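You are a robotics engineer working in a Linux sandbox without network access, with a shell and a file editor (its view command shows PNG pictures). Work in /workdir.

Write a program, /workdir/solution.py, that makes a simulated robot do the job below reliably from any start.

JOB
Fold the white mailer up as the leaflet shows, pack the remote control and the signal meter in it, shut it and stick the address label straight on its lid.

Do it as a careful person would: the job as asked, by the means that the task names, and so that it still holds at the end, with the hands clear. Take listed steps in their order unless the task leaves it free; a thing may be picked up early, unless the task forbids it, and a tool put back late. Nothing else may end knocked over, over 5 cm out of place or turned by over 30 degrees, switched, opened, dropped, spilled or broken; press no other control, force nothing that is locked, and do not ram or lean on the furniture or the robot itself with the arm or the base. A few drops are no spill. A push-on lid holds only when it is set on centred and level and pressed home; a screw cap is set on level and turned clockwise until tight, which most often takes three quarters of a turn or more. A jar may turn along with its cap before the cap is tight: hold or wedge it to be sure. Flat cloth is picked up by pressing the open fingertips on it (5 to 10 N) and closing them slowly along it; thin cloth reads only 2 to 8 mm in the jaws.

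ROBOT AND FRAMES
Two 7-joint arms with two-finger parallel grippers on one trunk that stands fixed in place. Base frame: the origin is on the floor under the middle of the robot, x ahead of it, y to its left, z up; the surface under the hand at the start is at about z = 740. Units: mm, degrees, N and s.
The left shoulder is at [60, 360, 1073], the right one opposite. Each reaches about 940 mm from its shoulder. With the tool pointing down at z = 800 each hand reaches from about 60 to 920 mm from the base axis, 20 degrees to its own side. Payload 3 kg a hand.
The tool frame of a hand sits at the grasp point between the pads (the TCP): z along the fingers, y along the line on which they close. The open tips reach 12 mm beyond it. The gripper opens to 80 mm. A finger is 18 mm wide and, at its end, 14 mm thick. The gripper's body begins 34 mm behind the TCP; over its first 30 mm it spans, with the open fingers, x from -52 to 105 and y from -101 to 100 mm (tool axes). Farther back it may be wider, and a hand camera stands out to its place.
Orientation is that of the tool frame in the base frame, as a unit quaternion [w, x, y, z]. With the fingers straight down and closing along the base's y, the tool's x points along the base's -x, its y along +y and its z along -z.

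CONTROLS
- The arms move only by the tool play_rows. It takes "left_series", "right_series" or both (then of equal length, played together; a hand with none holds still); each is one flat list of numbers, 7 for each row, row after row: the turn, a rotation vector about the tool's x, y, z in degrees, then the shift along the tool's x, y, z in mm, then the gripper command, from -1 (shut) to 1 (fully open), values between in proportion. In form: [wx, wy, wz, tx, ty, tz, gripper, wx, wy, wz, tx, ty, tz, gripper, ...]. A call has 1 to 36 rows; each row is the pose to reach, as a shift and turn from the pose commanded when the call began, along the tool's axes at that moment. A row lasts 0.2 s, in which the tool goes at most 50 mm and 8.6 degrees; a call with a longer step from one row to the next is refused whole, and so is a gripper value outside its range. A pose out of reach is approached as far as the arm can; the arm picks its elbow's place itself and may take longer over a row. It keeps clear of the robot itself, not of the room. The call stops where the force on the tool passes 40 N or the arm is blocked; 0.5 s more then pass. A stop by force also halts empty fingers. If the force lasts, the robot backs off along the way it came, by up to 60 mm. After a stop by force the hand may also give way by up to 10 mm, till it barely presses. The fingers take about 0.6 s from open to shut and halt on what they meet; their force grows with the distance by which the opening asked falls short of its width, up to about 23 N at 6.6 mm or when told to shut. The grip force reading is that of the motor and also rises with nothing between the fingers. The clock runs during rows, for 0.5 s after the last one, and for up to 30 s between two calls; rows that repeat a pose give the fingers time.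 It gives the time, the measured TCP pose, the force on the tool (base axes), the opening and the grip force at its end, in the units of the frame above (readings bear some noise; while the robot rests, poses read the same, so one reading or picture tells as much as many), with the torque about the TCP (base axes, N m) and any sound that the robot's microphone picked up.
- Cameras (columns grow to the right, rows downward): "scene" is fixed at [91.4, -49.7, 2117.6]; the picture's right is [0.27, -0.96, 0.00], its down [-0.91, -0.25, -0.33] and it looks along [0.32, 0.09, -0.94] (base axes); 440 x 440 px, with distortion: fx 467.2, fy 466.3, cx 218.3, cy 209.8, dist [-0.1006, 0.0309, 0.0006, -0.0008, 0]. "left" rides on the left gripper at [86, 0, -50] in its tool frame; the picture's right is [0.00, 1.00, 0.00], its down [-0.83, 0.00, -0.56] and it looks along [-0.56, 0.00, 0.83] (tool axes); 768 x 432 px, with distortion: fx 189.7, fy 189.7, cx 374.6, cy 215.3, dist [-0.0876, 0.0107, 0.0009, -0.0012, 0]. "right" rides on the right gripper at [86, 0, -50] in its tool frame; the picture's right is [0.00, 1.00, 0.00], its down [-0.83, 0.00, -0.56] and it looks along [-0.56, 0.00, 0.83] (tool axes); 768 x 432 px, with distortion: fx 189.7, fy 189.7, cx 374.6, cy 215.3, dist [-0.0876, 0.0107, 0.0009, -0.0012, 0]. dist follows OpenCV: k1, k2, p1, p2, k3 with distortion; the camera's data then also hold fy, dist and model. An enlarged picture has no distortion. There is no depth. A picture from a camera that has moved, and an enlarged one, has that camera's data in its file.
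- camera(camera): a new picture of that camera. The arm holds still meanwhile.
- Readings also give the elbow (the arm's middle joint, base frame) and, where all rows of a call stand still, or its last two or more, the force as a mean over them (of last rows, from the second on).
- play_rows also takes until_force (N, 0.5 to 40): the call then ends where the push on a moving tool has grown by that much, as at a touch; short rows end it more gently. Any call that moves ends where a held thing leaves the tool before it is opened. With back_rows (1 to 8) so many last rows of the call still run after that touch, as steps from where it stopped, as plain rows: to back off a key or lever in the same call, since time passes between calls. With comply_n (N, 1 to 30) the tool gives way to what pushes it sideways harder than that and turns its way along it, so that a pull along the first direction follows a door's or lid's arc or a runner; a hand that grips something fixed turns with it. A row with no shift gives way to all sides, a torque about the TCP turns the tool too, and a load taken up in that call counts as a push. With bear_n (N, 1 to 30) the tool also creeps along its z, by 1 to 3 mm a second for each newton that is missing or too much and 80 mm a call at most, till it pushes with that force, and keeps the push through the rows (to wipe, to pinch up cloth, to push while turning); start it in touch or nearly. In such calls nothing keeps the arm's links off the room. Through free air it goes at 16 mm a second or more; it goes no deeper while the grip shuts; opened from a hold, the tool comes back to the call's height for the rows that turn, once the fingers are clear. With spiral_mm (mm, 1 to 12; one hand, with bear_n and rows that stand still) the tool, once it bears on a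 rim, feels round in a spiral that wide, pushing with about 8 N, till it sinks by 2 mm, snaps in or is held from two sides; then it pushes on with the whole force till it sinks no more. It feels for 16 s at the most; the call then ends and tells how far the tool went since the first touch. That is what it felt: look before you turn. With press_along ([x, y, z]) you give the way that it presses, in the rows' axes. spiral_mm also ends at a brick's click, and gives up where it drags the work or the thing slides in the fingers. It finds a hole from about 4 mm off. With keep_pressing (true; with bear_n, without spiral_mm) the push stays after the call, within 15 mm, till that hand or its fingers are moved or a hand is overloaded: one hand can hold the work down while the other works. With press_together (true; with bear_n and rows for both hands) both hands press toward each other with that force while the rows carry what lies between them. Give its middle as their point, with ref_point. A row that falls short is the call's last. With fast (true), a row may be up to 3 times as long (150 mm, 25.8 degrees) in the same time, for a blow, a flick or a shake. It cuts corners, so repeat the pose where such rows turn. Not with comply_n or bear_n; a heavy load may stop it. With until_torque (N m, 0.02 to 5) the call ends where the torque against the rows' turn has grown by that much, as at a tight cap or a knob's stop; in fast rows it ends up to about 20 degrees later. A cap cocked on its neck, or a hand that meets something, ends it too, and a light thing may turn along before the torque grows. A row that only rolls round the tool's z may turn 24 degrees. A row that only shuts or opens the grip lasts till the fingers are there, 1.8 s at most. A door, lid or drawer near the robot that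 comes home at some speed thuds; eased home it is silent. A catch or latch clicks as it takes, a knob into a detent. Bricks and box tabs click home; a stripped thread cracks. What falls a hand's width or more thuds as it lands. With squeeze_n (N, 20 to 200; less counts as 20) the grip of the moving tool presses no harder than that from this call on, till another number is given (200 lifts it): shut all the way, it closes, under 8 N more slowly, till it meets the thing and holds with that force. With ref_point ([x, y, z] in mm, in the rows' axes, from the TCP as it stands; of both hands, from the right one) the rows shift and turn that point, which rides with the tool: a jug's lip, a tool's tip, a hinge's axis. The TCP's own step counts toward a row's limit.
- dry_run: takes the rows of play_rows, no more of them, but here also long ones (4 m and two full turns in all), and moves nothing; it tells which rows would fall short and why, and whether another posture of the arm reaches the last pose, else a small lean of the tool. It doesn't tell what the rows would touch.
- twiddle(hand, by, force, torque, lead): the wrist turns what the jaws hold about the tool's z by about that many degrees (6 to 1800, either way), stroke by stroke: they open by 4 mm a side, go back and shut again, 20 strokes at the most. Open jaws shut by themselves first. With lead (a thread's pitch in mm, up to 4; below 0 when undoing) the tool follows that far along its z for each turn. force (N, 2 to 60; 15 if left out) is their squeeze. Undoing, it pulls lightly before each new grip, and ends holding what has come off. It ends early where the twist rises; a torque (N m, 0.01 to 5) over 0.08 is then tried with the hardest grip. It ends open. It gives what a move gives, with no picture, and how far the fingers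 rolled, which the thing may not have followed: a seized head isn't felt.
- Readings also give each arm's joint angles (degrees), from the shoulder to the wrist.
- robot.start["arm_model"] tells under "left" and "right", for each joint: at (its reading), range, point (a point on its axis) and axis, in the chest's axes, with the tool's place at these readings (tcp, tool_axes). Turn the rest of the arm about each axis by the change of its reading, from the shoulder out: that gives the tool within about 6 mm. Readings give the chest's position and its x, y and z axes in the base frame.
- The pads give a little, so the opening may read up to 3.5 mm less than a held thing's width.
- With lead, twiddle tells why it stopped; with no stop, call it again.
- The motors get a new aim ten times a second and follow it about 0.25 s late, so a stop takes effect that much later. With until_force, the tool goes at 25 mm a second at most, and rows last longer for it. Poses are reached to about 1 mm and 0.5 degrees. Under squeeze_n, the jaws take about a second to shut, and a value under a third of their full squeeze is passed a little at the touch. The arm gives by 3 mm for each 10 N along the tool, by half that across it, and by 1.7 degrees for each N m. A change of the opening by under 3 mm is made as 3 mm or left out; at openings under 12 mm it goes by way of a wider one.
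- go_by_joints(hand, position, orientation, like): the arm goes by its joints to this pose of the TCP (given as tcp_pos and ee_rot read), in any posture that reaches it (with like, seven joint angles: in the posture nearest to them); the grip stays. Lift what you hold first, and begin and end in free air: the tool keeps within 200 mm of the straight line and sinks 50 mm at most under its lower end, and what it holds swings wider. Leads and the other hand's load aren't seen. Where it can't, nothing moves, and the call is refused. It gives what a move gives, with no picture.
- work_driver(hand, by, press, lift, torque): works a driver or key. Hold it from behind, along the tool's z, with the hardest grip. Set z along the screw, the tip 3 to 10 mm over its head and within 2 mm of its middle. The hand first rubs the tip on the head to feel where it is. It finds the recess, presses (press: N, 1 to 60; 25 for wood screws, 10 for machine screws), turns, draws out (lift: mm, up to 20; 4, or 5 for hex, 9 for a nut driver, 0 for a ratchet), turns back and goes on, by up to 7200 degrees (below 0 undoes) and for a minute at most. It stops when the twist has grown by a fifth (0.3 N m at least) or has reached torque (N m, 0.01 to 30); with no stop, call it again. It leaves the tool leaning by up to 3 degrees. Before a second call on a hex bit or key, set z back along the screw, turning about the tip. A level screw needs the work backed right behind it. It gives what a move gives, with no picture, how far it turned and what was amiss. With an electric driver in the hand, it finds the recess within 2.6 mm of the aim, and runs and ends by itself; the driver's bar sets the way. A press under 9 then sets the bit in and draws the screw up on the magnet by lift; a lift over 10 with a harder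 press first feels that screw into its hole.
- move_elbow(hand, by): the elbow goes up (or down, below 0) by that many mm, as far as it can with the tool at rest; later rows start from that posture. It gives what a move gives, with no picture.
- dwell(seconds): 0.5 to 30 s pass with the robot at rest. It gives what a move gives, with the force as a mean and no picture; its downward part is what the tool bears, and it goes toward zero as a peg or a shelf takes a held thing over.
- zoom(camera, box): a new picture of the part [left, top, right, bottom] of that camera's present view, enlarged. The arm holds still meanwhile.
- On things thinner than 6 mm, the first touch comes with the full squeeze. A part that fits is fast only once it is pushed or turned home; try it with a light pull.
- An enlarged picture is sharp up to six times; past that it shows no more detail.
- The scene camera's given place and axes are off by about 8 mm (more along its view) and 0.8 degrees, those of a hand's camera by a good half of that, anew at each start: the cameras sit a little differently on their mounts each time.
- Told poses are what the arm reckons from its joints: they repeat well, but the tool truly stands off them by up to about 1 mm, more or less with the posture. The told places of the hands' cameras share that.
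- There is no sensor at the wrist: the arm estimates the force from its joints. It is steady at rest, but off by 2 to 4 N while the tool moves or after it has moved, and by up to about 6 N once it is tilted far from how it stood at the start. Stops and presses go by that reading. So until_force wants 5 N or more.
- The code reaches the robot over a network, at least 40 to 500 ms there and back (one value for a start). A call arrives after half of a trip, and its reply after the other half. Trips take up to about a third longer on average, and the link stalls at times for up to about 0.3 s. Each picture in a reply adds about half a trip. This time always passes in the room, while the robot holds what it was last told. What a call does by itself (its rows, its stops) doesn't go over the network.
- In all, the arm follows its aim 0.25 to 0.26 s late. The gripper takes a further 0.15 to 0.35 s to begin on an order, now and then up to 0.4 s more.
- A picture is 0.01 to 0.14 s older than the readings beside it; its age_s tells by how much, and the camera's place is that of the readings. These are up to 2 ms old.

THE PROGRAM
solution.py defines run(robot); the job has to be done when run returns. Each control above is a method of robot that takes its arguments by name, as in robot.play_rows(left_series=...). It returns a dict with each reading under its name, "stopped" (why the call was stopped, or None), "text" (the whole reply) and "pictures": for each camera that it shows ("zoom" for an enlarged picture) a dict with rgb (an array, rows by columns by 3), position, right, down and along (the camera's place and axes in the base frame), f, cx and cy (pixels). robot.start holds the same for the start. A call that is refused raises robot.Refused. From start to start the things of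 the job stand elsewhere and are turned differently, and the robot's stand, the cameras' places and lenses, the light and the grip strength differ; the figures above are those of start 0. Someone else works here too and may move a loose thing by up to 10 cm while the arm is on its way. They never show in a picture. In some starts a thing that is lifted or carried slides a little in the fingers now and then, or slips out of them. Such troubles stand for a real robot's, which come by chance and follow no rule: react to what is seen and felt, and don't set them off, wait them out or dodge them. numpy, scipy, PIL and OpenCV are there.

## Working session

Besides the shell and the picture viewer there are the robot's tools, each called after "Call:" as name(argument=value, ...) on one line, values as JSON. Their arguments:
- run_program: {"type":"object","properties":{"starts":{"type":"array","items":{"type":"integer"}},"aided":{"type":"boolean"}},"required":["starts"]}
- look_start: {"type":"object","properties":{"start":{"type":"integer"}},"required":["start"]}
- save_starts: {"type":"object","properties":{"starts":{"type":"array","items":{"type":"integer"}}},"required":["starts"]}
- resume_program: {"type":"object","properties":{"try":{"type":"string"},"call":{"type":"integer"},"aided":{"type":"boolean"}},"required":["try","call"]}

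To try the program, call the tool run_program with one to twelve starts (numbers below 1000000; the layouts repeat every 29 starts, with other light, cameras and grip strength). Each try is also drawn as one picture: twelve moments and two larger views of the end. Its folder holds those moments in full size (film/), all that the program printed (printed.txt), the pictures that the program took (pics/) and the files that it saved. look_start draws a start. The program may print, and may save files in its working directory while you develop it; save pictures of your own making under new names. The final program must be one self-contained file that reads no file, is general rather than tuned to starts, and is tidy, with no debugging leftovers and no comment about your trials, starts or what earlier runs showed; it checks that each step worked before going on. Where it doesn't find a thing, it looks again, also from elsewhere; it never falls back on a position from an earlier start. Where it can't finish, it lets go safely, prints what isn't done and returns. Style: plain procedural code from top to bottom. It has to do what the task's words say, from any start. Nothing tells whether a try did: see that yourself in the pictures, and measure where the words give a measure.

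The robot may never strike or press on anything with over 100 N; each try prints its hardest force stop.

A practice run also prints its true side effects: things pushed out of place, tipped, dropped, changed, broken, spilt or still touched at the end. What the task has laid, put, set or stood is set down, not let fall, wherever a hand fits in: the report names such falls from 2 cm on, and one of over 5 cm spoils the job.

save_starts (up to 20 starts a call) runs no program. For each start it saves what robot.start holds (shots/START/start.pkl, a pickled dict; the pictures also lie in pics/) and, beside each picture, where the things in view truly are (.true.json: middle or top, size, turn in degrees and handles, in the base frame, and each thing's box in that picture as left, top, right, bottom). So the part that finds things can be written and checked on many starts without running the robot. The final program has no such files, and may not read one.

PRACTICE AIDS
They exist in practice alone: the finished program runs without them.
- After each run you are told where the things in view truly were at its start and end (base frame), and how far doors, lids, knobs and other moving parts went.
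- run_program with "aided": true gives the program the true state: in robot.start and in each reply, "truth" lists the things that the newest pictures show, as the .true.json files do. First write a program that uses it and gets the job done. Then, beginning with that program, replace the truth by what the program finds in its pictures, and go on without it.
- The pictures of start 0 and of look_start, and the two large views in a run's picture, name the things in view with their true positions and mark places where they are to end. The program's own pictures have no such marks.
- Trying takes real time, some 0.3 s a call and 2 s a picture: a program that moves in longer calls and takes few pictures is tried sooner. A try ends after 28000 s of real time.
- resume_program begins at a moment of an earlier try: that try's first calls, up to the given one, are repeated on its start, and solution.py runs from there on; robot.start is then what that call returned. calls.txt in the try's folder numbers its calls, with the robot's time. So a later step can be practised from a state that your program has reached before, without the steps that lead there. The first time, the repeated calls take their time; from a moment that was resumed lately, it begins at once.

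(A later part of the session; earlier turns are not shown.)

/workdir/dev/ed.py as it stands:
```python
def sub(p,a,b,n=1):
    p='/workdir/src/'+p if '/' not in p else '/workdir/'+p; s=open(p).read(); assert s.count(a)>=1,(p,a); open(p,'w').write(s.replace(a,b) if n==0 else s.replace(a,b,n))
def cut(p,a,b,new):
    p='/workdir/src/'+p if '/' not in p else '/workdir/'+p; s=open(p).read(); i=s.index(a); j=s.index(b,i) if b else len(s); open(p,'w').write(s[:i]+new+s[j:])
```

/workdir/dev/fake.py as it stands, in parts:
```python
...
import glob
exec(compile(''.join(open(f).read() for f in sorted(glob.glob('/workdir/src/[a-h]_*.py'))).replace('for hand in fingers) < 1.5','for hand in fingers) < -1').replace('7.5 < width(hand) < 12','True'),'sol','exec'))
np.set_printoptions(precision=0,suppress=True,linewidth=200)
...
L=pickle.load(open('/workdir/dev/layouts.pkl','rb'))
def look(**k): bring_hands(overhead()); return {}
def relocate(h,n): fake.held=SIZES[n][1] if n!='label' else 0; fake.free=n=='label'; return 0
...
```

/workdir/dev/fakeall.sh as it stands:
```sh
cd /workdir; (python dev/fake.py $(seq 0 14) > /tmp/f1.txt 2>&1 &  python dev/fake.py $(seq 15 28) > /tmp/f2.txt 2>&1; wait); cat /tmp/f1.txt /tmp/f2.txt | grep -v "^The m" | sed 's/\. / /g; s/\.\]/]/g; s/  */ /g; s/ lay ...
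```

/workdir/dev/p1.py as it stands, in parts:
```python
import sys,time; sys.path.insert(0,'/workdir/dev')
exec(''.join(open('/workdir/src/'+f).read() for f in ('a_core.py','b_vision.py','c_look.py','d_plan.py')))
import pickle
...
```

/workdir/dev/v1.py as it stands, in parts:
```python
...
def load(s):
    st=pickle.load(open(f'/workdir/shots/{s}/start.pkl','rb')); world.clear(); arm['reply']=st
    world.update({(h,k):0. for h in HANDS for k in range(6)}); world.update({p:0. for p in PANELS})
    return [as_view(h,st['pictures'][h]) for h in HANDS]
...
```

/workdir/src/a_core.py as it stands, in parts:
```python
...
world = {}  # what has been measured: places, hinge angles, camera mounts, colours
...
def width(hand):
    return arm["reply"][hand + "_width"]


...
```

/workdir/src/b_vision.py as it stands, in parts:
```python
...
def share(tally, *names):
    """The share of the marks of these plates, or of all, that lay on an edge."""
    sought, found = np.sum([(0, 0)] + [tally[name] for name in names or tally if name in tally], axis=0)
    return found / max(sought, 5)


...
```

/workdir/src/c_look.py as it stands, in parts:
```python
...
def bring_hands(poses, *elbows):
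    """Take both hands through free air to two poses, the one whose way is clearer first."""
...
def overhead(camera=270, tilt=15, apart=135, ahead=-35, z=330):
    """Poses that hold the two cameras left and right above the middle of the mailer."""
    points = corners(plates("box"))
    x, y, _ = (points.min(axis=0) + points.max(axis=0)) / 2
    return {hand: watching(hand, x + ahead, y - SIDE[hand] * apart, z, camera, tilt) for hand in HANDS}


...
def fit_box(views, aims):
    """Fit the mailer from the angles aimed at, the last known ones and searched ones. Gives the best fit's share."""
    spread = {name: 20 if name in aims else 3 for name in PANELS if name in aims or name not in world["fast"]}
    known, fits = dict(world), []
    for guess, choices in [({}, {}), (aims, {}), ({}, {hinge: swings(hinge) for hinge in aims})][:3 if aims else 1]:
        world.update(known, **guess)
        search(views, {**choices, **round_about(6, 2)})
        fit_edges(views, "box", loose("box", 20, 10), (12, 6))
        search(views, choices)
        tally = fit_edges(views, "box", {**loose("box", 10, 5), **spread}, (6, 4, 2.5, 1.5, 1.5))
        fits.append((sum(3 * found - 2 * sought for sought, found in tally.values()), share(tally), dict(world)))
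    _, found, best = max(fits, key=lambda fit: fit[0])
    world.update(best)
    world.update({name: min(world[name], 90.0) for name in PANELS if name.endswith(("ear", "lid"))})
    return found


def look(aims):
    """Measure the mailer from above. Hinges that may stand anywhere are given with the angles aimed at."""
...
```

```bash
cd /workdir; cat > /tmp/a.py <<'EOF'
import pickle,numpy as np
O=pickle.load(open('/tmp/looks_100.pkl','rb'))+pickle.load(open('/tmp/looks_102.pkl','rb'))
for d,k,n,sc,sh,er,tr in O:
    if max(er)-min(er)>8 and (np.argmax(sc)!=1 or er[1]>min(er)+6):
        print(d,k,n,[int(s) for s in sc],np.round(sh,2),np.round(er),np.round(tr))
EOF
python /tmp/a.py
```

```text
089_start10 1 60 [443, 125, 443] [0.94 0.74 0.94] [ 1. 79.  1.] [1.]
089_start10 2 136 [372, 504, 507] [0.88 0.95 0.95] [70.  4.  4.] [66.]
089_start10 3 163 [208, 503, 510] [0.79 0.95 0.95] [84.  3.  3.] [91. 91.]
089_start10 7 297 [102, 404, 410] [0.73 0.95 0.96] [40.  0.  0.] [90.]
089_start10 8 339 [6, 412, 415] [0.67 0.98 0.99] [49.  1.  1.] [90.]
089_start10 11 425 [-472, 286, 287] [0.32 0.89 0.89] [92.  2.  2.] [10.]
089_start13 2 182 [448, 270, 438] [0.92 0.82 0.91] [ 0. 63.  0.] [0.]
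089_start13 2 216 [324, 468, 469] [0.85 0.93 0.93] [69.  4.  4.] [66.]
089_start13 4 285 [203, -127, 276] [0.77 0.6  0.81] [ 3. 22.  3.] [ 68. -71.  81.]
089_start13 7 440 [271, 33, 274] [0.82 0.69 0.83] [ 0. 42.  0.] [51.]
089_start13 7 465 [229, 21, 228] [0.8  0.68 0.8 ] [ 0. 47.  0.] [49.]
089_start13 7 491 [208, 12, 208] [0.78 0.67 0.78] [ 0. 50.  0.] [46.]
089_start13 7 516 [201, -15, 205] [0.78 0.66 0.79] [ 0. 47.  0.] [49.]
089_start16 3 117 [187, 440, 449] [0.77 0.91 0.91] [90.  3.  3.] [90. 90.]
089_start16 4 145 [390, -176, 293] [0.9  0.57 0.84] [ 0. 40.  0.] [ 56. -56.]
089_start16 5 206 [191, 351, 357] [0.79 0.89 0.89] [106.   4.  21.] [88. 86.]
089_start16 8 328 [33, 313, 346] [0.69 0.91 0.91] [38.  1.  1.] [90.]
089_start16 12 440 [-7, -487, 114] [0.66 0.33 0.76] [ 1. 79.  1.] [11.]
089_start16 12 458 [-318, -282, -225] [0.39 0.45 0.5 ] [17. 52. 18.] [37.]
089_start16 12 476 [-303, -166, -280] [0.4  0.53 0.44] [20. 51. 26.] [39.]
089_start16 12 494 [-344, -300, -299] [0.36 0.44 0.42] [18. 48. 27.] [39.]
089_start20 2 165 [307, 433, 436] [0.84 0.91 0.91] [66.  4.  4.] [65.]
089_start20 3 191 [181, 485, 489] [0.77 0.93 0.93] [92.  3.  3.] [90. 90.]
089_start20 4 234 [160, -147, 353] [0.76 0.59 0.88] [ 1. 35.  0.] [ 62. -64.]
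089_start20 5 295 [186, 320, 322] [0.78 0.87 0.87] [106.   5.  21.] [88. 86.]
089_start20 6 328 [206, 326, 334] [0.8  0.87 0.88] [100.   2.  24.] [88. 85.]
089_start20 11 513 [-469, 290, 292] [0.31 0.9  0.9 ] [90.  2.  2.] [10.]
089_start20 12 531 [-143, 268, 271] [0.54 0.86 0.86] [57.  2.  2.] [92.]
089_start23 1 101 [221, -1, 221] [0.8  0.67 0.8 ] [ 2. 78.  2.] [1.]
089_start23 1 141 [-24, 179, 187] [0.65 0.77 0.77] [98.  2.  2.] [88.]
089_start23 4 261 [28, 334, 339] [0.68 0.85 0.86] [24.  0.  0.] [ 83. -79.]
089_start23 11 560 [-116, -579, 344] [0.58 0.21 0.92] [18. 56.  1.] [-53.]
089_start26 1 102 [398, 70, 398] [0.92 0.71 0.92] [ 1. 83.  1.] [6.]
089_start26 2 186 [419, 278, 409] [0.9  0.82 0.9 ] [ 0. 64.  0.] [0.]
089_start26 2 220 [253, 392, 399] [0.81 0.89 0.89] [69.  4.  4.] [66.]
089_start26 7 391 [374, 172, 377] [0.9  0.78 0.9 ] [ 1. 45.  0.] [51.]
089_start26 7 416 [234, 141, 372] [0.81 0.76 0.89] [ 1. 50.  0.] [47.]
089_start26 7 445 [169, 135, 326] [0.77 0.75 0.86] [17. 71.  2.] [25.]
089_start26 7 474 [132, 150, 252] [0.74 0.76 0.82] [12. 84.  1.] [13.]
089_start6 1 79 [491, 152, 491] [0.97 0.76 0.97] [ 1. 73.  1.] [1.]
089_start6 2 162 [500, 322, 509] [0.95 0.85 0.95] [ 0. 62.  1.] [0.]
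089_start6 3 223 [222, 510, 513] [0.79 0.95 0.95] [87.  3.  3.] [90. 90.]
089_start6 4 261 [434, -161, 377] [0.91 0.58 0.87] [ 3. 60.  3.] [ 44. -45.  82.]
100_start12 1 102 [464, 113, 464] [0.94 0.73 0.94] [ 1. 70.  1.] [0.]
100_start12 1 143 [71, 380, 391] [0.71 0.88 0.89] [87.  3.  3.] [88.]
100_start12 3 204 [188, 479, 482] [0.77 0.93 0.93] [85.  3.  3.] [91. 89.]
100_start12 4 242 [181, -135, 348] [0.76 0.59 0.86] [ 3. 27.  3.] [ 61. -66.  81.]
100_start12 12 578 [-106, 170, 177] [0.57 0.82 0.82] [64.  2.  2.] [92.]
100_start2 2 99 [506, 357, 506] [0.95 0.87 0.95] [ 0. 62.  0.] [0.]
100_start2 12 503 [-158, 247, 262] [0.53 0.85 0.86] [60.  2.  2.] [92.]
100_start22 1 64 [274, -13, 274] [0.84 0.66 0.84] [ 0. 88.  0.] [1.]
100_start22 2 178 [297, 385, 397] [0.83 0.88 0.89] [69.  3.  3.] [66.]
100_start22 3 206 [159, 427, 429] [0.76 0.9  0.9 ] [86.  3.  3.] [90. 91.]
100_start22 8 412 [39, 361, 403] [0.7  0.94 0.95] [18.  1.  1.] [90.]
100_start23 1 117 [54, 402, 403] [0.7  0.89 0.89] [64.  3.  3.] [89.]
100_start23 3 194 [174, 466, 485] [0.76 0.92 0.93] [86.  3.  3.] [91. 90.]
100_start23 7 368 [-16, 243, 302] [0.66 0.84 0.86] [25.  0.  0.] [90.]
100_start23 8 436 [80, 417, 419] [0.72 0.98 0.98] [27.  0.  1.] [90.]
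100_start3 2 124 [469, 317, 470] [0.93 0.85 0.93] [ 1. 63.  1.] [0.]
100_start3 2 157 [298, 491, 494] [0.83 0.94 0.94] [69.  4.  4.] [67.]
100_start3 3 186 [206, 497, 499] [0.78 0.94 0.94] [98.  3.  3.] [90. 90.]
100_start3 4 215 [48, 399, 400] [0.69 0.89 0.89] [30.  1.  1.] [ 82. -80.]
100_start3 7 326 [131, 414, 425] [0.75 0.93 0.92] [21.  0.  0.] [90.]
100_start3 8 379 [113, 375, 391] [0.75 0.95 0.94] [23.  1.  1.] [90.]
100_start4 6 282 [239, 397, 400] [0.82 0.92 0.92] [111.   4.  27.] [88. 86.]
100_start4 7 324 [91, 395, 418] [0.72 0.93 0.93] [30.  0.  0.] [90.]
100_start4 12 482 [-267, 248, 249] [0.42 0.84 0.85] [73.  2.  2.] [92.]
100_start5 3 163 [202, 500, 508] [0.78 0.94 0.94] [90.  3.  3.] [89. 90.]
100_start5 4 198 [511, -158, 512] [0.94 0.58 0.94] [ 3. 91.  3.] [-0. 81.]
100_start5 5 261 [210, 376, 377] [0.8  0.9  0.91] [107.   4.  19.] [88. 86.]
100_start7 1 118 [121, 516, 522] [0.74 0.95 0.96] [91.  3.  3.] [88.]
100_start7 3 181 [200, 503, 504] [0.78 0.94 0.94] [101.   3.   3.] [90. 90.]
100_start7 7 321 [73, 391, 430] [0.71 0.93 0.93] [31.  0.  0.] [90.]
100_start7 11 475 [-853, 175, 176] [0.05 0.8  0.8 ] [96.  2.  2.] [10.]
100_start7 12 493 [-257, 231, 234] [0.43 0.83 0.83] [70.  2.  2.] [92.]
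100_start8 1 123 [154, 514, 517] [0.76 0.95 0.95] [103.   3.   3.] [89.]
100_start8 2 173 [372, 500, 506] [0.87 0.95 0.95] [70.  4.  4.] [66.]
100_start8 8 394 [51, 400, 434] [0.7  0.98 0.98] [29.  1.  1.] [90.]
092_start10 3 135 [232, 506, 511] [0.8  0.94 0.95] [93.  3.  3.] [91. 89.]
092_start10 11 410 [-464, 281, 284] [0.33 0.89 0.89] [89.  2.  2.] [10.]
092_start11 1 105 [101, 452, 454] [0.73 0.92 0.92] [87.  3.  3.] [88.]
092_start11 3 166 [198, 483, 487] [0.78 0.93 0.94] [89.  3.  3.] [91. 91.]
092_start11 8 364 [63, 406, 438] [0.71 0.98 0.97] [38.  0.  1.] [90.]
092_start13 8 448 [91, 403, 441] [0.73 0.96 0.96] [22.  1.  1.] [90.]
092_start14 3 150 [94, 347, 357] [0.72 0.86 0.86] [93.  3.  3.] [91. 91.]
092_start14 5 272 [174, 328, 332] [0.77 0.87 0.87] [105.   2.   4.] [88. 86.]
092_start22 2 163 [418, 221, 416] [0.9  0.79 0.9 ] [ 1. 60.  1.] [0.]
092_start22 2 190 [424, 243, 422] [0.9 0.8 0.9] [ 1. 60.  1.] [0.]
092_start22 2 224 [259, 385, 393] [0.81 0.89 0.9 ] [75.  3.  3.] [66.]
092_start22 3 251 [124, 431, 437] [0.74 0.91 0.91] [88.  3.  3.] [90. 91.]
092_start22 5 312 [109, 304, 307] [0.73 0.86 0.86] [112.   2.  22.] [88. 86.]
092_start23 2 163 [290, 370, 377] [0.82 0.87 0.87] [67.  4.  4.] [65.]
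092_start23 3 189 [127, 417, 419] [0.74 0.89 0.89] [84.  3.  3.] [91. 90.]
092_start23 7 358 [34, 351, 365] [0.69 0.9  0.91] [37.  0.  1.] [90.]
092_start23 11 514 [-506, 251, 264] [0.3  0.86 0.87] [73.  2.  2.] [10.]
092_start25 5 248 [212, 374, 380] [0.8  0.9  0.91] [110.   4.  22.] [88. 86.]
092_start25 11 461 [-479, 285, 287] [0.31 0.89 0.89] [88.  2.  2.] [10.]
092_start26 1 115 [99, 356, 359] [0.73 0.87 0.87] [59.  3.  3.] [89.]
092_start26 7 341 [10, 330, 360] [0.67 0.9  0.89] [32.  0.  0.] [90.]
092_start26 11 473 [-474, 263, 278] [0.3  0.87 0.88] [89.  2.  2.] [10.]
092_start26 12 491 [-117, 271, 278] [0.56 0.86 0.86] [62.  2.  2.] [92.]
092_start6 2 140 [402, 524, 527] [0.89 0.96 0.96] [70.  4.  4.] [66.]
092_start6 4 210 [90, 393, 402] [0.72 0.89 0.89] [22.  0.  0.] [ 81. -82.]
092_start9 1 98 [142, 511, 517] [0.75 0.95 0.95] [110.   3.   3.] [89.]
092_start9 2 146 [294, 460, 461] [0.84 0.93 0.93] [59.  4.  4.] [66.]
092_start9 7 323 [111, 400, 444] [0.74 0.94 0.94] [32.  0.  0.] [90.]
102_start16 3 137 [210, 483, 487] [0.78 0.93 0.93] [91.  3.  3.] [90. 90.]
102_start16 4 157 [492, -159, 491] [0.93 0.58 0.93] [ 3. 91.  3.] [-0. 80.]
102_start16 5 220 [28, 167, 168] [0.68 0.77 0.77] [109.   4.  21.] [88. 86.]
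102_start16 8 361 [45, 376, 413] [0.7  0.96 0.96] [33.  1.  1.] [90.]
102_start16 11 470 [-471, 286, 293] [0.31 0.89 0.9 ] [88.  2.  2.] [10.]
102_start17 1 77 [61, 407, 412] [0.7  0.89 0.9 ] [94.  3.  3.] [88.]
102_start17 2 111 [279, 460, 464] [0.82 0.92 0.93] [68.  4.  4.] [66.]
102_start17 6 236 [298, 453, 455] [0.84 0.93 0.94] [107.   5.  23.] [88. 85.]
102_start18 1 59 [0, 318, 325] [0.67 0.84 0.85] [57.  3.  3.] [89.]
102_start18 2 110 [296, 399, 403] [0.83 0.89 0.89] [69.  3.  3.] [65.]
102_start18 3 138 [108, 314, 321] [0.73 0.84 0.84] [80.  3.  3.] [91. 90.]
102_start18 7 284 [183, 154, 296] [0.78 0.77 0.86] [ 3. 51.  1.] [50.]
102_start18 7 303 [275, 83, 250] [0.84 0.72 0.83] [ 3. 50.  3.] [50.]
102_start18 7 332 [80, 412, 416] [0.71 0.94 0.93] [39.  0.  1.] [90.]
102_start18 8 398 [-51, 271, 276] [0.63 0.86 0.87] [25.  1.  1.] [90.]
102_start18 11 486 [-500, 196, 199] [0.3  0.82 0.82] [88.  2.  2.] [10.]
102_start19 1 76 [-12, 336, 342] [0.66 0.85 0.86] [97.  3.  3.] [89.]
102_start19 6 313 [175, 303, 305] [0.78 0.86 0.87] [108.   6.  27.] [88. 86.]
102_start21 1 104 [140, 518, 519] [0.75 0.96 0.96] [92.  3.  3.] [88.]
102_start21 3 167 [216, 509, 510] [0.79 0.95 0.95] [91.  3.  3.] [91. 91.]
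102_start21 5 230 [225, 386, 388] [0.81 0.91 0.91] [101.  13.  13.] [88. 86.]
102_start21 8 357 [47, 405, 408] [0.7  0.98 0.98] [38.  0.  0.] [90.]
102_start24 1 107 [65, 331, 355] [0.71 0.85 0.87] [89.  3.  3.] [88.]
102_start24 3 169 [36, 337, 342] [0.69 0.85 0.85] [90.  3.  3.] [90. 90.]
102_start24 7 342 [290, 47, 295] [0.85 0.7  0.85] [ 1. 38.  1.] [52.]
102_start24 7 423 [255, 84, 253] [0.83 0.73 0.82] [ 0. 38.  0.] [52.]
102_start24 7 443 [287, 61, 273] [0.84 0.71 0.83] [ 2. 46.  2.] [51.]
102_start27 4 229 [40, 406, 410] [0.69 0.89 0.89] [35.  0.  0.] [ 82. -80.]
102_start4 4 200 [6, 344, 350] [0.67 0.86 0.86] [30.  0.  0.] [ 82. -80.]
102_start4 6 268 [232, 363, 370] [0.81 0.9  0.9 ] [109.   4.  29.] [88. 86.]
102_start4 8 378 [26, 367, 405] [0.69 0.95 0.95] [23.  0.  1.] [90.]
```

```bash
cd /workdir; cat > /tmp/e.py <<'EOF'
exec(open('/workdir/dev/ed.py').read())
sub('c_look.py',"""        fits.append((sum(3 * found - 2 * sought for sought, found in tally.values()), share(tally), dict(world)))
""","""        score = sum(3 * found - 2 * sought for sought, found in tally.values()) + 25 * (guess is aims)
        fits.append((score, share(tally), dict(world)))
""")
sub('/workdir/dev/fake.py',"def look(**k): bring_hands(overhead()); return {}","def look(aims): bring_hands(overhead()); world.update(aims)")
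sub('/workdir/dev/fake.py',".replace('7.5 < width(hand) < 12','True')",".replace('7.5 < thickness < 12','True')")
EOF
python /tmp/e.py; cat src/d_plan.py; time bash dev/fakeall.sh
```

```text
# ---------------------------------------------------------------- room to work

# The room that the card and the hands take in each stage: rectangles of the mailer's frame and their lowest height.
SIDES = (rectangle(-222, 222, -55, 55), 0)
FLAT = [SIDES, (rectangle(-140, 140, -60, 200), 0), (rectangle(-80, 80, 200, 265), 0)]
ROLLING = [SIDES, (rectangle(-100, 100, 0, 180), 45), (rectangle(0, 256, -45, -15), 0),
           (rectangle(0, 343, -63, 23), 46), (rectangle(-200, 255, -160, 80), 57)]
ZONES = {
    "front": FLAT + [(rectangle(-140, 140, -140, 0), 0), (rectangle(-160, 160, -230, 230), 25)],
    "flaps": FLAT + [(rectangle(-175, 175, 155, 185), 0), (rectangle(0, 110, 180, 374), 31),
                     (rectangle(0, 150, 180, 285), 31), (rectangle(-260, 260, 60, 222), 46)],
    "ears": [SIDES, (rectangle(-140, 140, -60, 212), 0), (rectangle(-80, 80, 212, 236), 40),
             (rectangle(-286, 286, -104, 104), 48), (rectangle(-245, 245, -195, 195), 70)],
    "right": ROLLING,
    "left": [(outline * (-1, 1), z) for outline, z in ROLLING],
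    "lid": [(rectangle(-115, 115, -200, 300), 5), (rectangle(-130, 130, -270, 360), 70)],
}
# How near to the robot the mailer may lie in each stage, for the sake of the elbows.
NEAREST = {"front": 380, "flaps": 312, "ears": 420, "right": 400, "left": 400, "lid": 400}
LEFT_FROM = 44  # where the mailer lies farther left than this, the left hand works on its far end

CORNERS = np.array([(1, -1), (1, 1), (-1, 1), (-1, -1)])
PLAY = (5, 5, 1.5)  # by which the flat blank lags behind the fingers that slide it

# Points on the body of a hand, its camera and its wrist, in the tool's frame.
HAND = np.array([(x, y, z) for x in (-31, 31) for y in range(-102, 103, 17) for z in (-34, -100)]
                + [(x, y, -160) for x in (-45, 45) for y in (-45, 45)]
                + [(-52, 17, -46), (-52, -17, -46), (68, 0, -57), (86, 12, -45), (86, -12, -45), (105, 0, -68)], float)


def heights(names, margin=10):
    """How high some things stand over each cell of the map, with a margin round them."""
    top = np.full(GRID.shape[:2], -1.0)
    for name in names:
        if name == "box":
            for panel, plate in plates("box").items():
                points = corners({panel: plate})
                hull = cv2.convexHull(np.float32(points[:, :2]))[:, 0]
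                top = np.maximum(top, np.where(covered([hull], (0, 0, 0), 6), points[:, 2].max() - TABLE + 1, -1))
            continue
        height = SIZES[name][3] + 5
        if name == "leaflet":
            height = np.clip(((GRID - place(name)[:2]) @ unit(world[name, "yaw"] + 90) + margin) * 1.4, 3, 275)
        top = np.maximum(top, np.where(covered([footprint(name)], place(name), margin), height, -1))
    return top


def under(image, points):
    """The values of a map under points (x, y)."""
    column, row = np.moveaxis(np.round(cells(points)).astype(int), -1, 0)
    return image[np.clip(row, 0, image.shape[0] - 1), np.clip(column, 0, image.shape[1] - 1)]


def hand_points(axes, opening):
    """Points on a hand and its fingertips, from the TCP, along the base's axes."""
    fingers = [(x, y * (opening / 2 + 13), 12) for x in (-9, 9) for y in (-1, 1)]
    return np.vstack([HAND, fingers]) @ axes.T


def collides(top, pose):
    points = pose[0] + hand_points(*pose[1:])
    return np.any(under(top, points) > points[:, 2] - TABLE)


def within_reach(hand, pose):
    distance = np.linalg.norm((pose[0] - SHOULDER[hand])[:2])
    return 305 < distance < 785 and -195 < natural_joints(hand, *pose[:2])[6] < 105


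def wrist_roll(hand, pose):
    """How far the last joint has to turn from where the hand is to a pose."""
    return abs(natural_joints(hand, *pose[:2])[6] - natural_joints(hand, *arm[hand][:2])[6])


def filled(zone):
    """Points (u, v, z) that fill a zone."""
    blocks = []
    for outline, z in zone:
        (u0, v0), (u1, v1) = outline.min(axis=0), outline.max(axis=0)
        grid = np.meshgrid(np.linspace(u0, u1, int((u1 - u0) / 25) + 2), np.linspace(v0, v1, int((v1 - v0) / 25) + 2), [z])
        blocks.append(np.stack(grid, -1).reshape(-1, 3))
    return np.vstack(blocks)


def loose_items():
    return [name for name in ITEMS if name not in world["packed"]]


def spread_over(outline, places):
    """An outline laid at each of many places."""
    places = np.array(places)
    cosine, sine = unit(places[:, 2])[..., None]
    u, v = outline[:, :2].T
    return places[:, None, :2] + np.stack([cosine * u - sine * v, sine * u + cosine * v], -1)


def crowding(stage, places, margin):
    """A cost for each of some places: what would be in the way there in a stage, or how it is too near the robot."""
    points = filled(ZONES[stage])
    spots = spread_over(points, places)
    if stage == "flaps":
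        spots = np.where(places[:, 1, None, None] > LEFT_FROM, spread_over(points * (-1, 1, 1), places), spots)
    depths = [np.maximum(0, (under(heights(names, margin), spots) - points[:, 2]).max(axis=1))
              for names in (("label", "leaflet"), *zip(loose_items()))]
    nearest = max(world["edge"] + (110 if stage == "lid" else 62), NEAREST[stage] - 6) + margin
    cost = 15 * depths[0] + sum(20 * (depth > 0) for depth in depths[1:]) + 25 * np.maximum(0, nearest - places[:, 0])
    if stage == "ears":
        for hand in HANDS:
            hinges = spread_over(np.array([(SIDE[hand] * 92, 51)]), places)[:, 0]
            cost += 10 * np.maximum(0, 452 + margin - np.linalg.norm(hinges - SHOULDER[hand][:2], axis=1))
    if stage == "lid":
        cost += 3 * np.maximum(0, 190 - np.linalg.norm(places[:, :2] - laid((0, -140), place("label")), axis=1))
    return cost


def work_place(stage, start, facing):
    """A place for a stage with the mailer turned about as facing, fit for later stages if may be; or the start."""
    grid = np.meshgrid(np.arange(310, 640, 8), np.arange(-160, 260, 8), facing + np.array([-10, 0, 10]))
    places = np.vstack([np.stack(grid, -1).reshape(-1, 3), start])
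    cost = (3 * abs(wrap(places[:, 2] - facing)) + 0.25 * abs(places[:, 0] - 450) + 0.003 * (places[:, 1] - 20) ** 2
            + 0.05 * np.linalg.norm(places[:, :2] - start[:2], axis=1))
    cost[:-1] += crowding(stage, places[:-1], 12) + 60
    cost[-1] += crowding(stage, places[-1:], 5)[0] + 100 * max(0, abs(wrap(start[2] - facing)) - 13)
    if np.argmin(cost) == len(cost) - 1:
        return start
    later = list(ZONES)[list(ZONES).index(stage) + 1:-1]
    suits = np.cumprod([crowding(name, places[:-1], 12) <= 40 for name in later], axis=0)
    return places[np.argmin(cost[:-1] - 25 * np.sum(suits, axis=0))]


def between(start, goal, about=(0, 0)):
    """Places at small steps from one to another, with a point of the mailer going in a straight line."""
    first, last = laid(about, start), laid(about, goal)
    count = int(max(np.linalg.norm(last - first) / 12, abs(goal[2] - start[2]) / 3)) + 1
    yaws = np.linspace(start[2], goal[2], count + 1)[1:]
    middles = np.linspace(first, last, count + 1)[1:]
    return [np.array([*(middle - np.array(about) @ np.array([unit(yaw), unit(yaw + 90)])), yaw])
            for middle, yaw in zip(middles, yaws)]


def stances():
    """For each hand and each side for its camera, the cells of the map on which its shut fingers can stand."""
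    top, found = heights(("label", "leaflet"), 14), {}
    for hand in HANDS:
        distance = np.linalg.norm(GRID - SHOULDER[hand][:2], axis=-1)
        for camera in (270, 315, 0, 240, 45):
            free = (distance > 278) & (distance < 785) & (GRID[..., 0] > 230)
            for x, y, z in hand_points(tool(mirrored(hand, camera), where=SQUARE), 0):
                free &= np.roll(top, (-round(x / CELL), -round(y / CELL)), (0, 1)) <= z + 12
            found[hand, camera] = free
    return found


def strokes(path, stands):
    """Split a path into stretches, each made with the fingers in two opposite corners: (grips, places) each."""
    spots = spread_over(CORNERS * (154, 68), path)
    found, first = [], 0
    while first < len(path) - 1:
        options = []
        for right, left in zip(range(4), (2, 3, 0, 1)):
            apart = spots[first:, left, 1] - spots[first:, right, 1]
            grips, length = {}, len(path)
            for hand, corner in (("right", right), ("left", left)):
                runs = {camera: np.append(under(free, spots[first:, corner]) & (apart > -20), False).argmin()
                        for (owner, camera), free in stands.items() if owner == hand}
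                camera = max(runs, key=runs.get)
                grips[hand] = (CORNERS[corner], tool(mirrored(hand, camera), where=SQUARE))
                length = min(length, runs[camera])
            options.append((length, apart[:length + 1].min(), grips))
        length, _, grips = max(options, key=lambda option: option[:2])
        if length < 2:
            return None
        found.append((grips, path[first:first + length]))
        first += length - 1
    return found


def plan_slide(start, goal):
    """Strokes that take the flat blank clear of things: slide it to a free spot, turn it there, slide it on."""
    middle = (0, 45)
    outline = np.vstack([rim(panel, 14)[0] for panel in BLANK if np.ptp(panel, axis=0).min() > 14])
    gaps = [cv2.distanceTransform(np.uint8(~covered([footprint(name)], place(name))), cv2.DIST_L2, 5) * CELL
            for name in ("label", "leaflet", *loose_items())]
    gaps[1] = np.minimum(gaps[1], np.maximum(GRID[..., 0] - 180, 0))
    short, paths = wrap(goal[2] - start[2]), []
    for swing in (short, short - np.sign(short) * 360)[:1 + (abs(short) > 120)]:
        end = np.array([*goal[:2], start[2] + swing])
        paths.append([start] + between(start, end, middle))
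        for x in np.arange(max(world["edge"] + 110, 380), world["leaflet", "x"] - 180, 25):
            for y in range(-100, 230, 30):
                first, second = (np.array([*((x, y) - laid(middle, (0, 0, yaw))), yaw]) for yaw in (start[2], end[2]))
                paths.append([start] + between(start, first) + between(first, second, middle) + between(second, end))
    best, stands = (np.inf, None), stances()
    for path in paths:
        spots = spread_over(outline, path[1:])
        room = [under(gap, spots).min(axis=1) for gap in gaps]
        cost = (len(path) + sum(np.sum(np.maximum(0, 16 - gap) ** 2) / 8 for gap in room[:2])
                + sum(25 * (gap.min() < 10) for gap in room[2:]))
        if cost < best[0] and (plan := strokes(path, stands)):
            best = min(best, (cost + 10 * len(plan), plan), key=lambda option: option[0])
    if best[1] is None:
        raise Trouble("the blank cannot be taken hold of")
    return best[1]


def room_taken(stage, where, path):
    """The cells that have to be free of loose things for a stage and for the way to it."""
    taken = covered([outline for outline, z in ZONES[stage] if z < 25], where, 4)
    fingers = [rectangle(139, 174, 52, 88) * corner for corner in CORNERS if world["front"] < 60]
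    for step in path:
        taken |= covered(plan_view() + fingers, step, 6)
    return taken
Traceback (most recent call last):
TypeError: look() takes 0 positional arguments but 1 was given
Traceback (most recent call last):
TypeError: look() takes 0 positional arguments but 1 was givenTraceback (most recent call last):
  File "/tmp/e.py", line 6, in <module>
    sub('/workdir/dev/fake.py',"def look(**k): bring_hands(overhead()); return {}","def look(aims): bring_hands(overhead()); world.update(aims)")
    ~~~^^^^^^^^^^^^^^^^^^^^^^^^^^^^^^^^^^^^^^^^^^^^^^^^^^^^^^^^^^^^^^^^^^^^^^^^^^^^^^^^^^^^^^^^^^^^^^^^^^^^^^^^^^^^^^^^^^^^^^^^^^^^^^^^^^^^^^^^^^
  File "<string>", line 2, in sub
FileNotFoundError: [Errno 2] No such file or directory: '/workdir//workdir/dev/fake.py'

real	0m3.210s
user	0m3.653s
sys	0m0.707s
```

```bash
cd /workdir; cat dev/ed.py; cat > /tmp/e.py <<'EOF'
exec(open('/workdir/dev/ed.py').read())
sub('dev/fake.py',"def look(**k): bring_hands(overhead()); return {}","def look(aims): bring_hands(overhead()); world.update(aims)")
sub('dev/fake.py',".replace('7.5 < width(hand) < 12','True')",".replace('7.5 < thickness < 12','True')")
EOF
python /tmp/e.py; grep -n "guess is aims" src/c_look.py; time bash dev/fakeall.sh; cat dev/debug.py; cat mk.py
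```

```text
def sub(p,a,b,n=1):
    p='/workdir/src/'+p if '/' not in p else '/workdir/'+p; s=open(p).read(); assert s.count(a)>=1,(p,a); open(p,'w').write(s.replace(a,b) if n==0 else s.replace(a,b,n))
def cut(p,a,b,new):
    p='/workdir/src/'+p if '/' not in p else '/workdir/'+p; s=open(p).read(); i=s.index(a); j=s.index(b,i) if b else len(s); open(p,'w').write(s[:i]+new+s[j:])
58:        score = sum(3 * found - 2 * sought for sought, found in tally.values()) + 25 * (guess is aims)
11 t=963 [470 184 -100] [470 80 -100] ROLLl=[ 470 80 -100] right (36, 0, -1)=2 [518 168 0] right (45, 0, 1)=2 press_label:arms=6


# ================================================================ development layer
import pickle, sys, time, traceback, base64, zlib
np.set_printoptions(precision=1, suppress=True, linewidth=220)
D = dict(n=0, k=0, truth={}, clock=0, views=[], cpu=0)
LOG = open("log.txt", "w")


def log(*a):
    print("[%d %.0fs]" % (D["n"], D["clock"]), *a, file=LOG, flush=True)


def where_am_i():
    names = [f.name + ":" + str(f.lineno) for f in traceback.extract_stack() if f.name not in (
        "go", "move", "<lambda>", "achieve", "fold_box", "run", "fill_box", "shut_box", "label_box", "jaws", "travel", "by_joints", "call",
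        "where_am_i", "_achieve", "<module>", "_run", "wait", "wrapped") and "solution" in f.filename]
    return names[-1] if names else ""


class Proxy:
    def __init__(s, r, start):
        s._r, s.start, s.Refused = r, start, r.Refused

    def __getattr__(s, name):
        f = getattr(s._r, name)

        def call(**kw):
            SNAP[D["n"]] = pickle.dumps(dict(world={k: v for k, v in world.items() if k[-1] != "lens"},
                                             arm={k: v for k, v in arm.items() if k not in ("robot", "reply")}))
            D["n"] += 1
            try:
                r = f(**kw)
            except s.Refused as e:
                log("REFUSED", name, where_am_i(), e)
                raise
            D["clock"] = r.get("clock", D["clock"])
            for t in r.get("truth", []):
                D["truth"][t["name"].replace("white mailer ", "")] = dict(t, n=D["n"])
            if name in ("camera", "zoom"):
                log(name, where_am_i(), kw)
            else:
                old, arm["reply"] = arm["reply"], r
                hands = [h for h in HANDS if h + "_series" in kw or kw.get("hand") == h] or HANDS
                log(name[:4], where_am_i(), *[f"| {h[0]} {tip(h)} F{force(h)} w{width(h):.1f}" + (
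                    " q%s" % np.round(r[h + "_joint angles"]).astype(int) if JOINTS or name == "go_by_joints" else "") for h in hands],
                    r.get("heard") or "", *[f"SHORT {k[0]} {v}"[:130] for k, v in r.items() if "out of reach" in k], ("STOP " + r["stopped"].split("(the r")[0].replace("the force on the tool ", "")[11:70]) if r["stopped"] else "", changes())
                arm["reply"] = old
            return r
        return call


TN = {"front": "front wall", "back": "back wall", "lid": "lid", "tuck": "tuck flap"}
for _s in HANDS:
    TN.update({_s + " wing": _s + " lid wing", _s + " front ear": _s + " front ear", _s + " back ear": _s + " back ear",
               _s + " outer": _s + " outer wall", _s + " top": _s + " wall top", _s + " inner": _s + " inner wall"})
THING = {"box": "white mailer", "remote": "remote control", "meter": "signal meter", "label": "address label"}


def against_truth(name):
    t = D["truth"].get(THING[name])
    if not t or ("box", "x") not in world or (name, "x") not in world:
        return ""
    d = place(name)[:2] - t["centre"][:2]
    d = d @ spin(t["yaw"])[:2, :2]
    return f"{name} err uv{d} yaw {wrap(world[name, 'yaw'] - t['yaw'], 360 if name in ('box', 'label') else 180):.1f} (age {D['n'] - t['n']})"


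def short(name):
    return "".join(w[0] for w in name.split()) if " " in name else name


def hinge_report():
    out = []
    for name, true in TN.items():
        t = D["truth"].get(true)
        now = t["now"] if t and D["n"] - t["n"] < 4 else None
        if abs(world[name]) > 4 or (now and abs(now) > 4):
            out.append(f"{short(name)}={world[name]:.0f}" + ("" if now is None else f"/{now:.0f}"))
    return " ".join(out)


SNAP, SHOWN = {}, {}


def changes():
    out = []
    for name, true in TN.items():
        t = D["truth"].get(true)
        if t and t["n"] == D["n"] and abs(t["now"] - SHOWN.get(name, 0)) > 1.5:
            SHOWN[name] = t["now"]
            out.append(f"{short(name)}={t['now']:.0f}")
    for name, true in THING.items():
        t = D["truth"].get(true)
        if t and t["n"] == D["n"]:
            now = np.array([*t["centre"], t["yaw"]], float)
            if abs(now - SHOWN.get(name, now + 9)).max() > 1.2:
                SHOWN[name] = now
                out.append(f"{name}@{along_box(now[:3] - point(0, 0, 0))}{wrap(now[3] - world['box', 'yaw']):.0f}" + (f"t{t['tilt']}" if t.get("tilt") else ""))
    return " ".join(out)


def slim():
    w = dict(world)
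    for h in HANDS:
        if (h, "lens") in w:
            w[h, "lens"] = {k: (np.zeros(v.shape, np.uint8) if k == "rgb" else v) for k, v in w[h, "lens"].items() if k != "tones"}
    return w


def traced(name, after):
    plain = globals()[name]

    def wrapped(*a, **kw):
        t = time.process_time()
        r = plain(*a, **kw)
        log("==", name, "cpu %.1f" % (time.process_time() - t), after(r, *a))
        return r
    globals()[name] = wrapped


_as_view = as_view


def as_view(hand, picture):
    view = _as_view(hand, picture)
    if KEEP:
        pickle.dump(dict(view={k: v for k, v in view.items() if k != "tones"}, world=slim() | {(h, "lens"): None for h in HANDS},
                         truth=D["truth"], reply={k: v for k, v in arm["reply"].items() if k.startswith(("left_", "right_"))}),
                    open("v%03d.pkl" % D["n"], "wb"))
    return view


traced("fit_box", lambda r, *a: f"{place('box')} share {r:.2f} {against_truth('box')} {hinge_report()}")
traced("calibrate", lambda r: f"{place('box')} {against_truth('box')} mounts {np.array([[world[h, k] for k in range(6)] for h in HANDS]).ravel()}")
traced("survey", lambda r: f"edge {world['edge']} ends {world['ends']} leaflet {place('leaflet')} " + "; ".join(
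    f"{n} {place(n)} {against_truth(n)}" for n in THING))
traced("find", lambda r, v, n, *a: f"{n} {r} {world.get((n, 'score'), 0):.2f} " + (str(place(n)) if r else ""))
traced("relocate", lambda r, h, n: f"{n} moved {r:.1f} {place(n)} {against_truth(n)}")
traced("work_place", lambda r, s, start, f: f"{s} {start} -> {r}")
traced("choose_label_grip", lambda r, *a: f"{r[:2]}")
traced("label_in_hand", lambda r, *a: f"{r}")
traced("lies_inside", lambda r, *a: f"{r}")
_achieve, _run, _recover = achieve, run, recover


def recover(trouble):
    log("TROUBLE", trouble, "".join(f" {f.name}:{f.lineno}" for f in traceback.extract_tb(trouble.__traceback__)))
    _recover(trouble)


def achieve(what, *a, **kw):
    D["k"] += 1
    if RESUME and D["k"] < RESUME["k"]:
        return
    if RESUME and D["k"] == RESUME["k"]:
        world.update(RESUME["world"])
        arm.update(RESUME["arm"])
    log("#### step", D["k"], what)
    pickle.dump(dict(k=D["k"], n=D["n"], world=slim(), arm={k: v for k, v in arm.items() if k != "robot"} | dict(
        reply={k: v for k, v in arm["reply"].items() if k.startswith(("left_", "right_"))}),
        start={k: v for k, v in arm["robot"].start.items() if k not in ("pictures", "truth", "text")}), open("state%02d.pkl" % D["k"], "wb"))
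    if D["k"] > STOP:
        raise SystemExit
    _achieve(what, *a, **kw)


def run(robot):
    if RESUME:
        D["n"] = RESUME["n"]
        globals()["survey"] = lambda: world.update(RESUME["world"], packed=[])
    try:
        if "experiment" in globals():
            world.update(RESUME["world"])
            arm.update(RESUME["arm"], robot=Proxy(robot, dict(RESUME["start"])), reply=robot.start)
            if not RESUME.get("exact"):
                arm.update({h: (*measured(h), width(h) if width(h) > 10 else 0) for h in HANDS})
            experiment()
            raise SystemExit
        _run(Proxy(robot, dict(RESUME["start"], **{k: v for k, v in robot.start.items() if k != "pictures"}) if RESUME else robot.start))
    except SystemExit:
        pass
    except Exception:
        log(traceback.format_exc())
        print(traceback.format_exc()[-700:])
    pickle.dump(SNAP, open("snap.pkl", "wb"))
    log("END cpu", time.process_time())
    print("step", D["k"], "calls", D["n"], "t", D["clock"])
"""mk.py [final] [stop=K] [resume=RUN:K] [call=N exp=FILE] [keep=0] [joints=1]"""
import sys,glob,base64,zlib,pickle,os
o=dict(a.split('=') if '=' in a else (a,1) for a in sys.argv[1:])
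s=''.join(open(f).read() for f in sorted(glob.glob('/workdir/src/[a-h]_*.py')))
if 'final' not in o:
    s+=open('/workdir/dev/debug.py').read()
    s+=f"\nSTOP={o.get('stop',99)}\nKEEP={o.get('keep',1)}\nJOINTS={o.get('joints',0)}\nRESUME=None\n"
    if 'resume' in o:
        r,k=o['resume'].split(':'); d=(glob.glob(f'/workdir/runs/{r}') or glob.glob(f'/workdir/runs/{r}*'))[0]
        st=pickle.load(open(f'{d}/state{int(k):02d}.pkl','rb'))
        if 'call' in o:
            st['n']=int(o['call'])
            if os.path.exists(d+'/snap.pkl'):
                sn=pickle.loads(pickle.load(open(d+'/snap.pkl','rb'))[st['n']]); st['world'].update(sn['world']); st['arm'].update(sn['arm']); st['exact']=True
        s+=f"RESUME=pickle.loads(zlib.decompress(base64.b64decode({base64.b64encode(zlib.compress(pickle.dumps(st)))!r})))\n"
        print(d.split('/')[-1],'call',st['n'])
    for k in ('extra','exp'):
        if k in o: s+=open(o[k]).read()
open('/workdir/solution.py','w').write(s)
compile(s,'solution.py','exec')
real	4m11.221s
user	7m11.145s
sys	0m57.869s
```

```bash
cd /workdir; python mk.py joints=1; df -h /workdir | tail -1; du -sh runs
```

```text
/dev/vda        252G  7.5G   74G  10% /
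5.9G	runs
```

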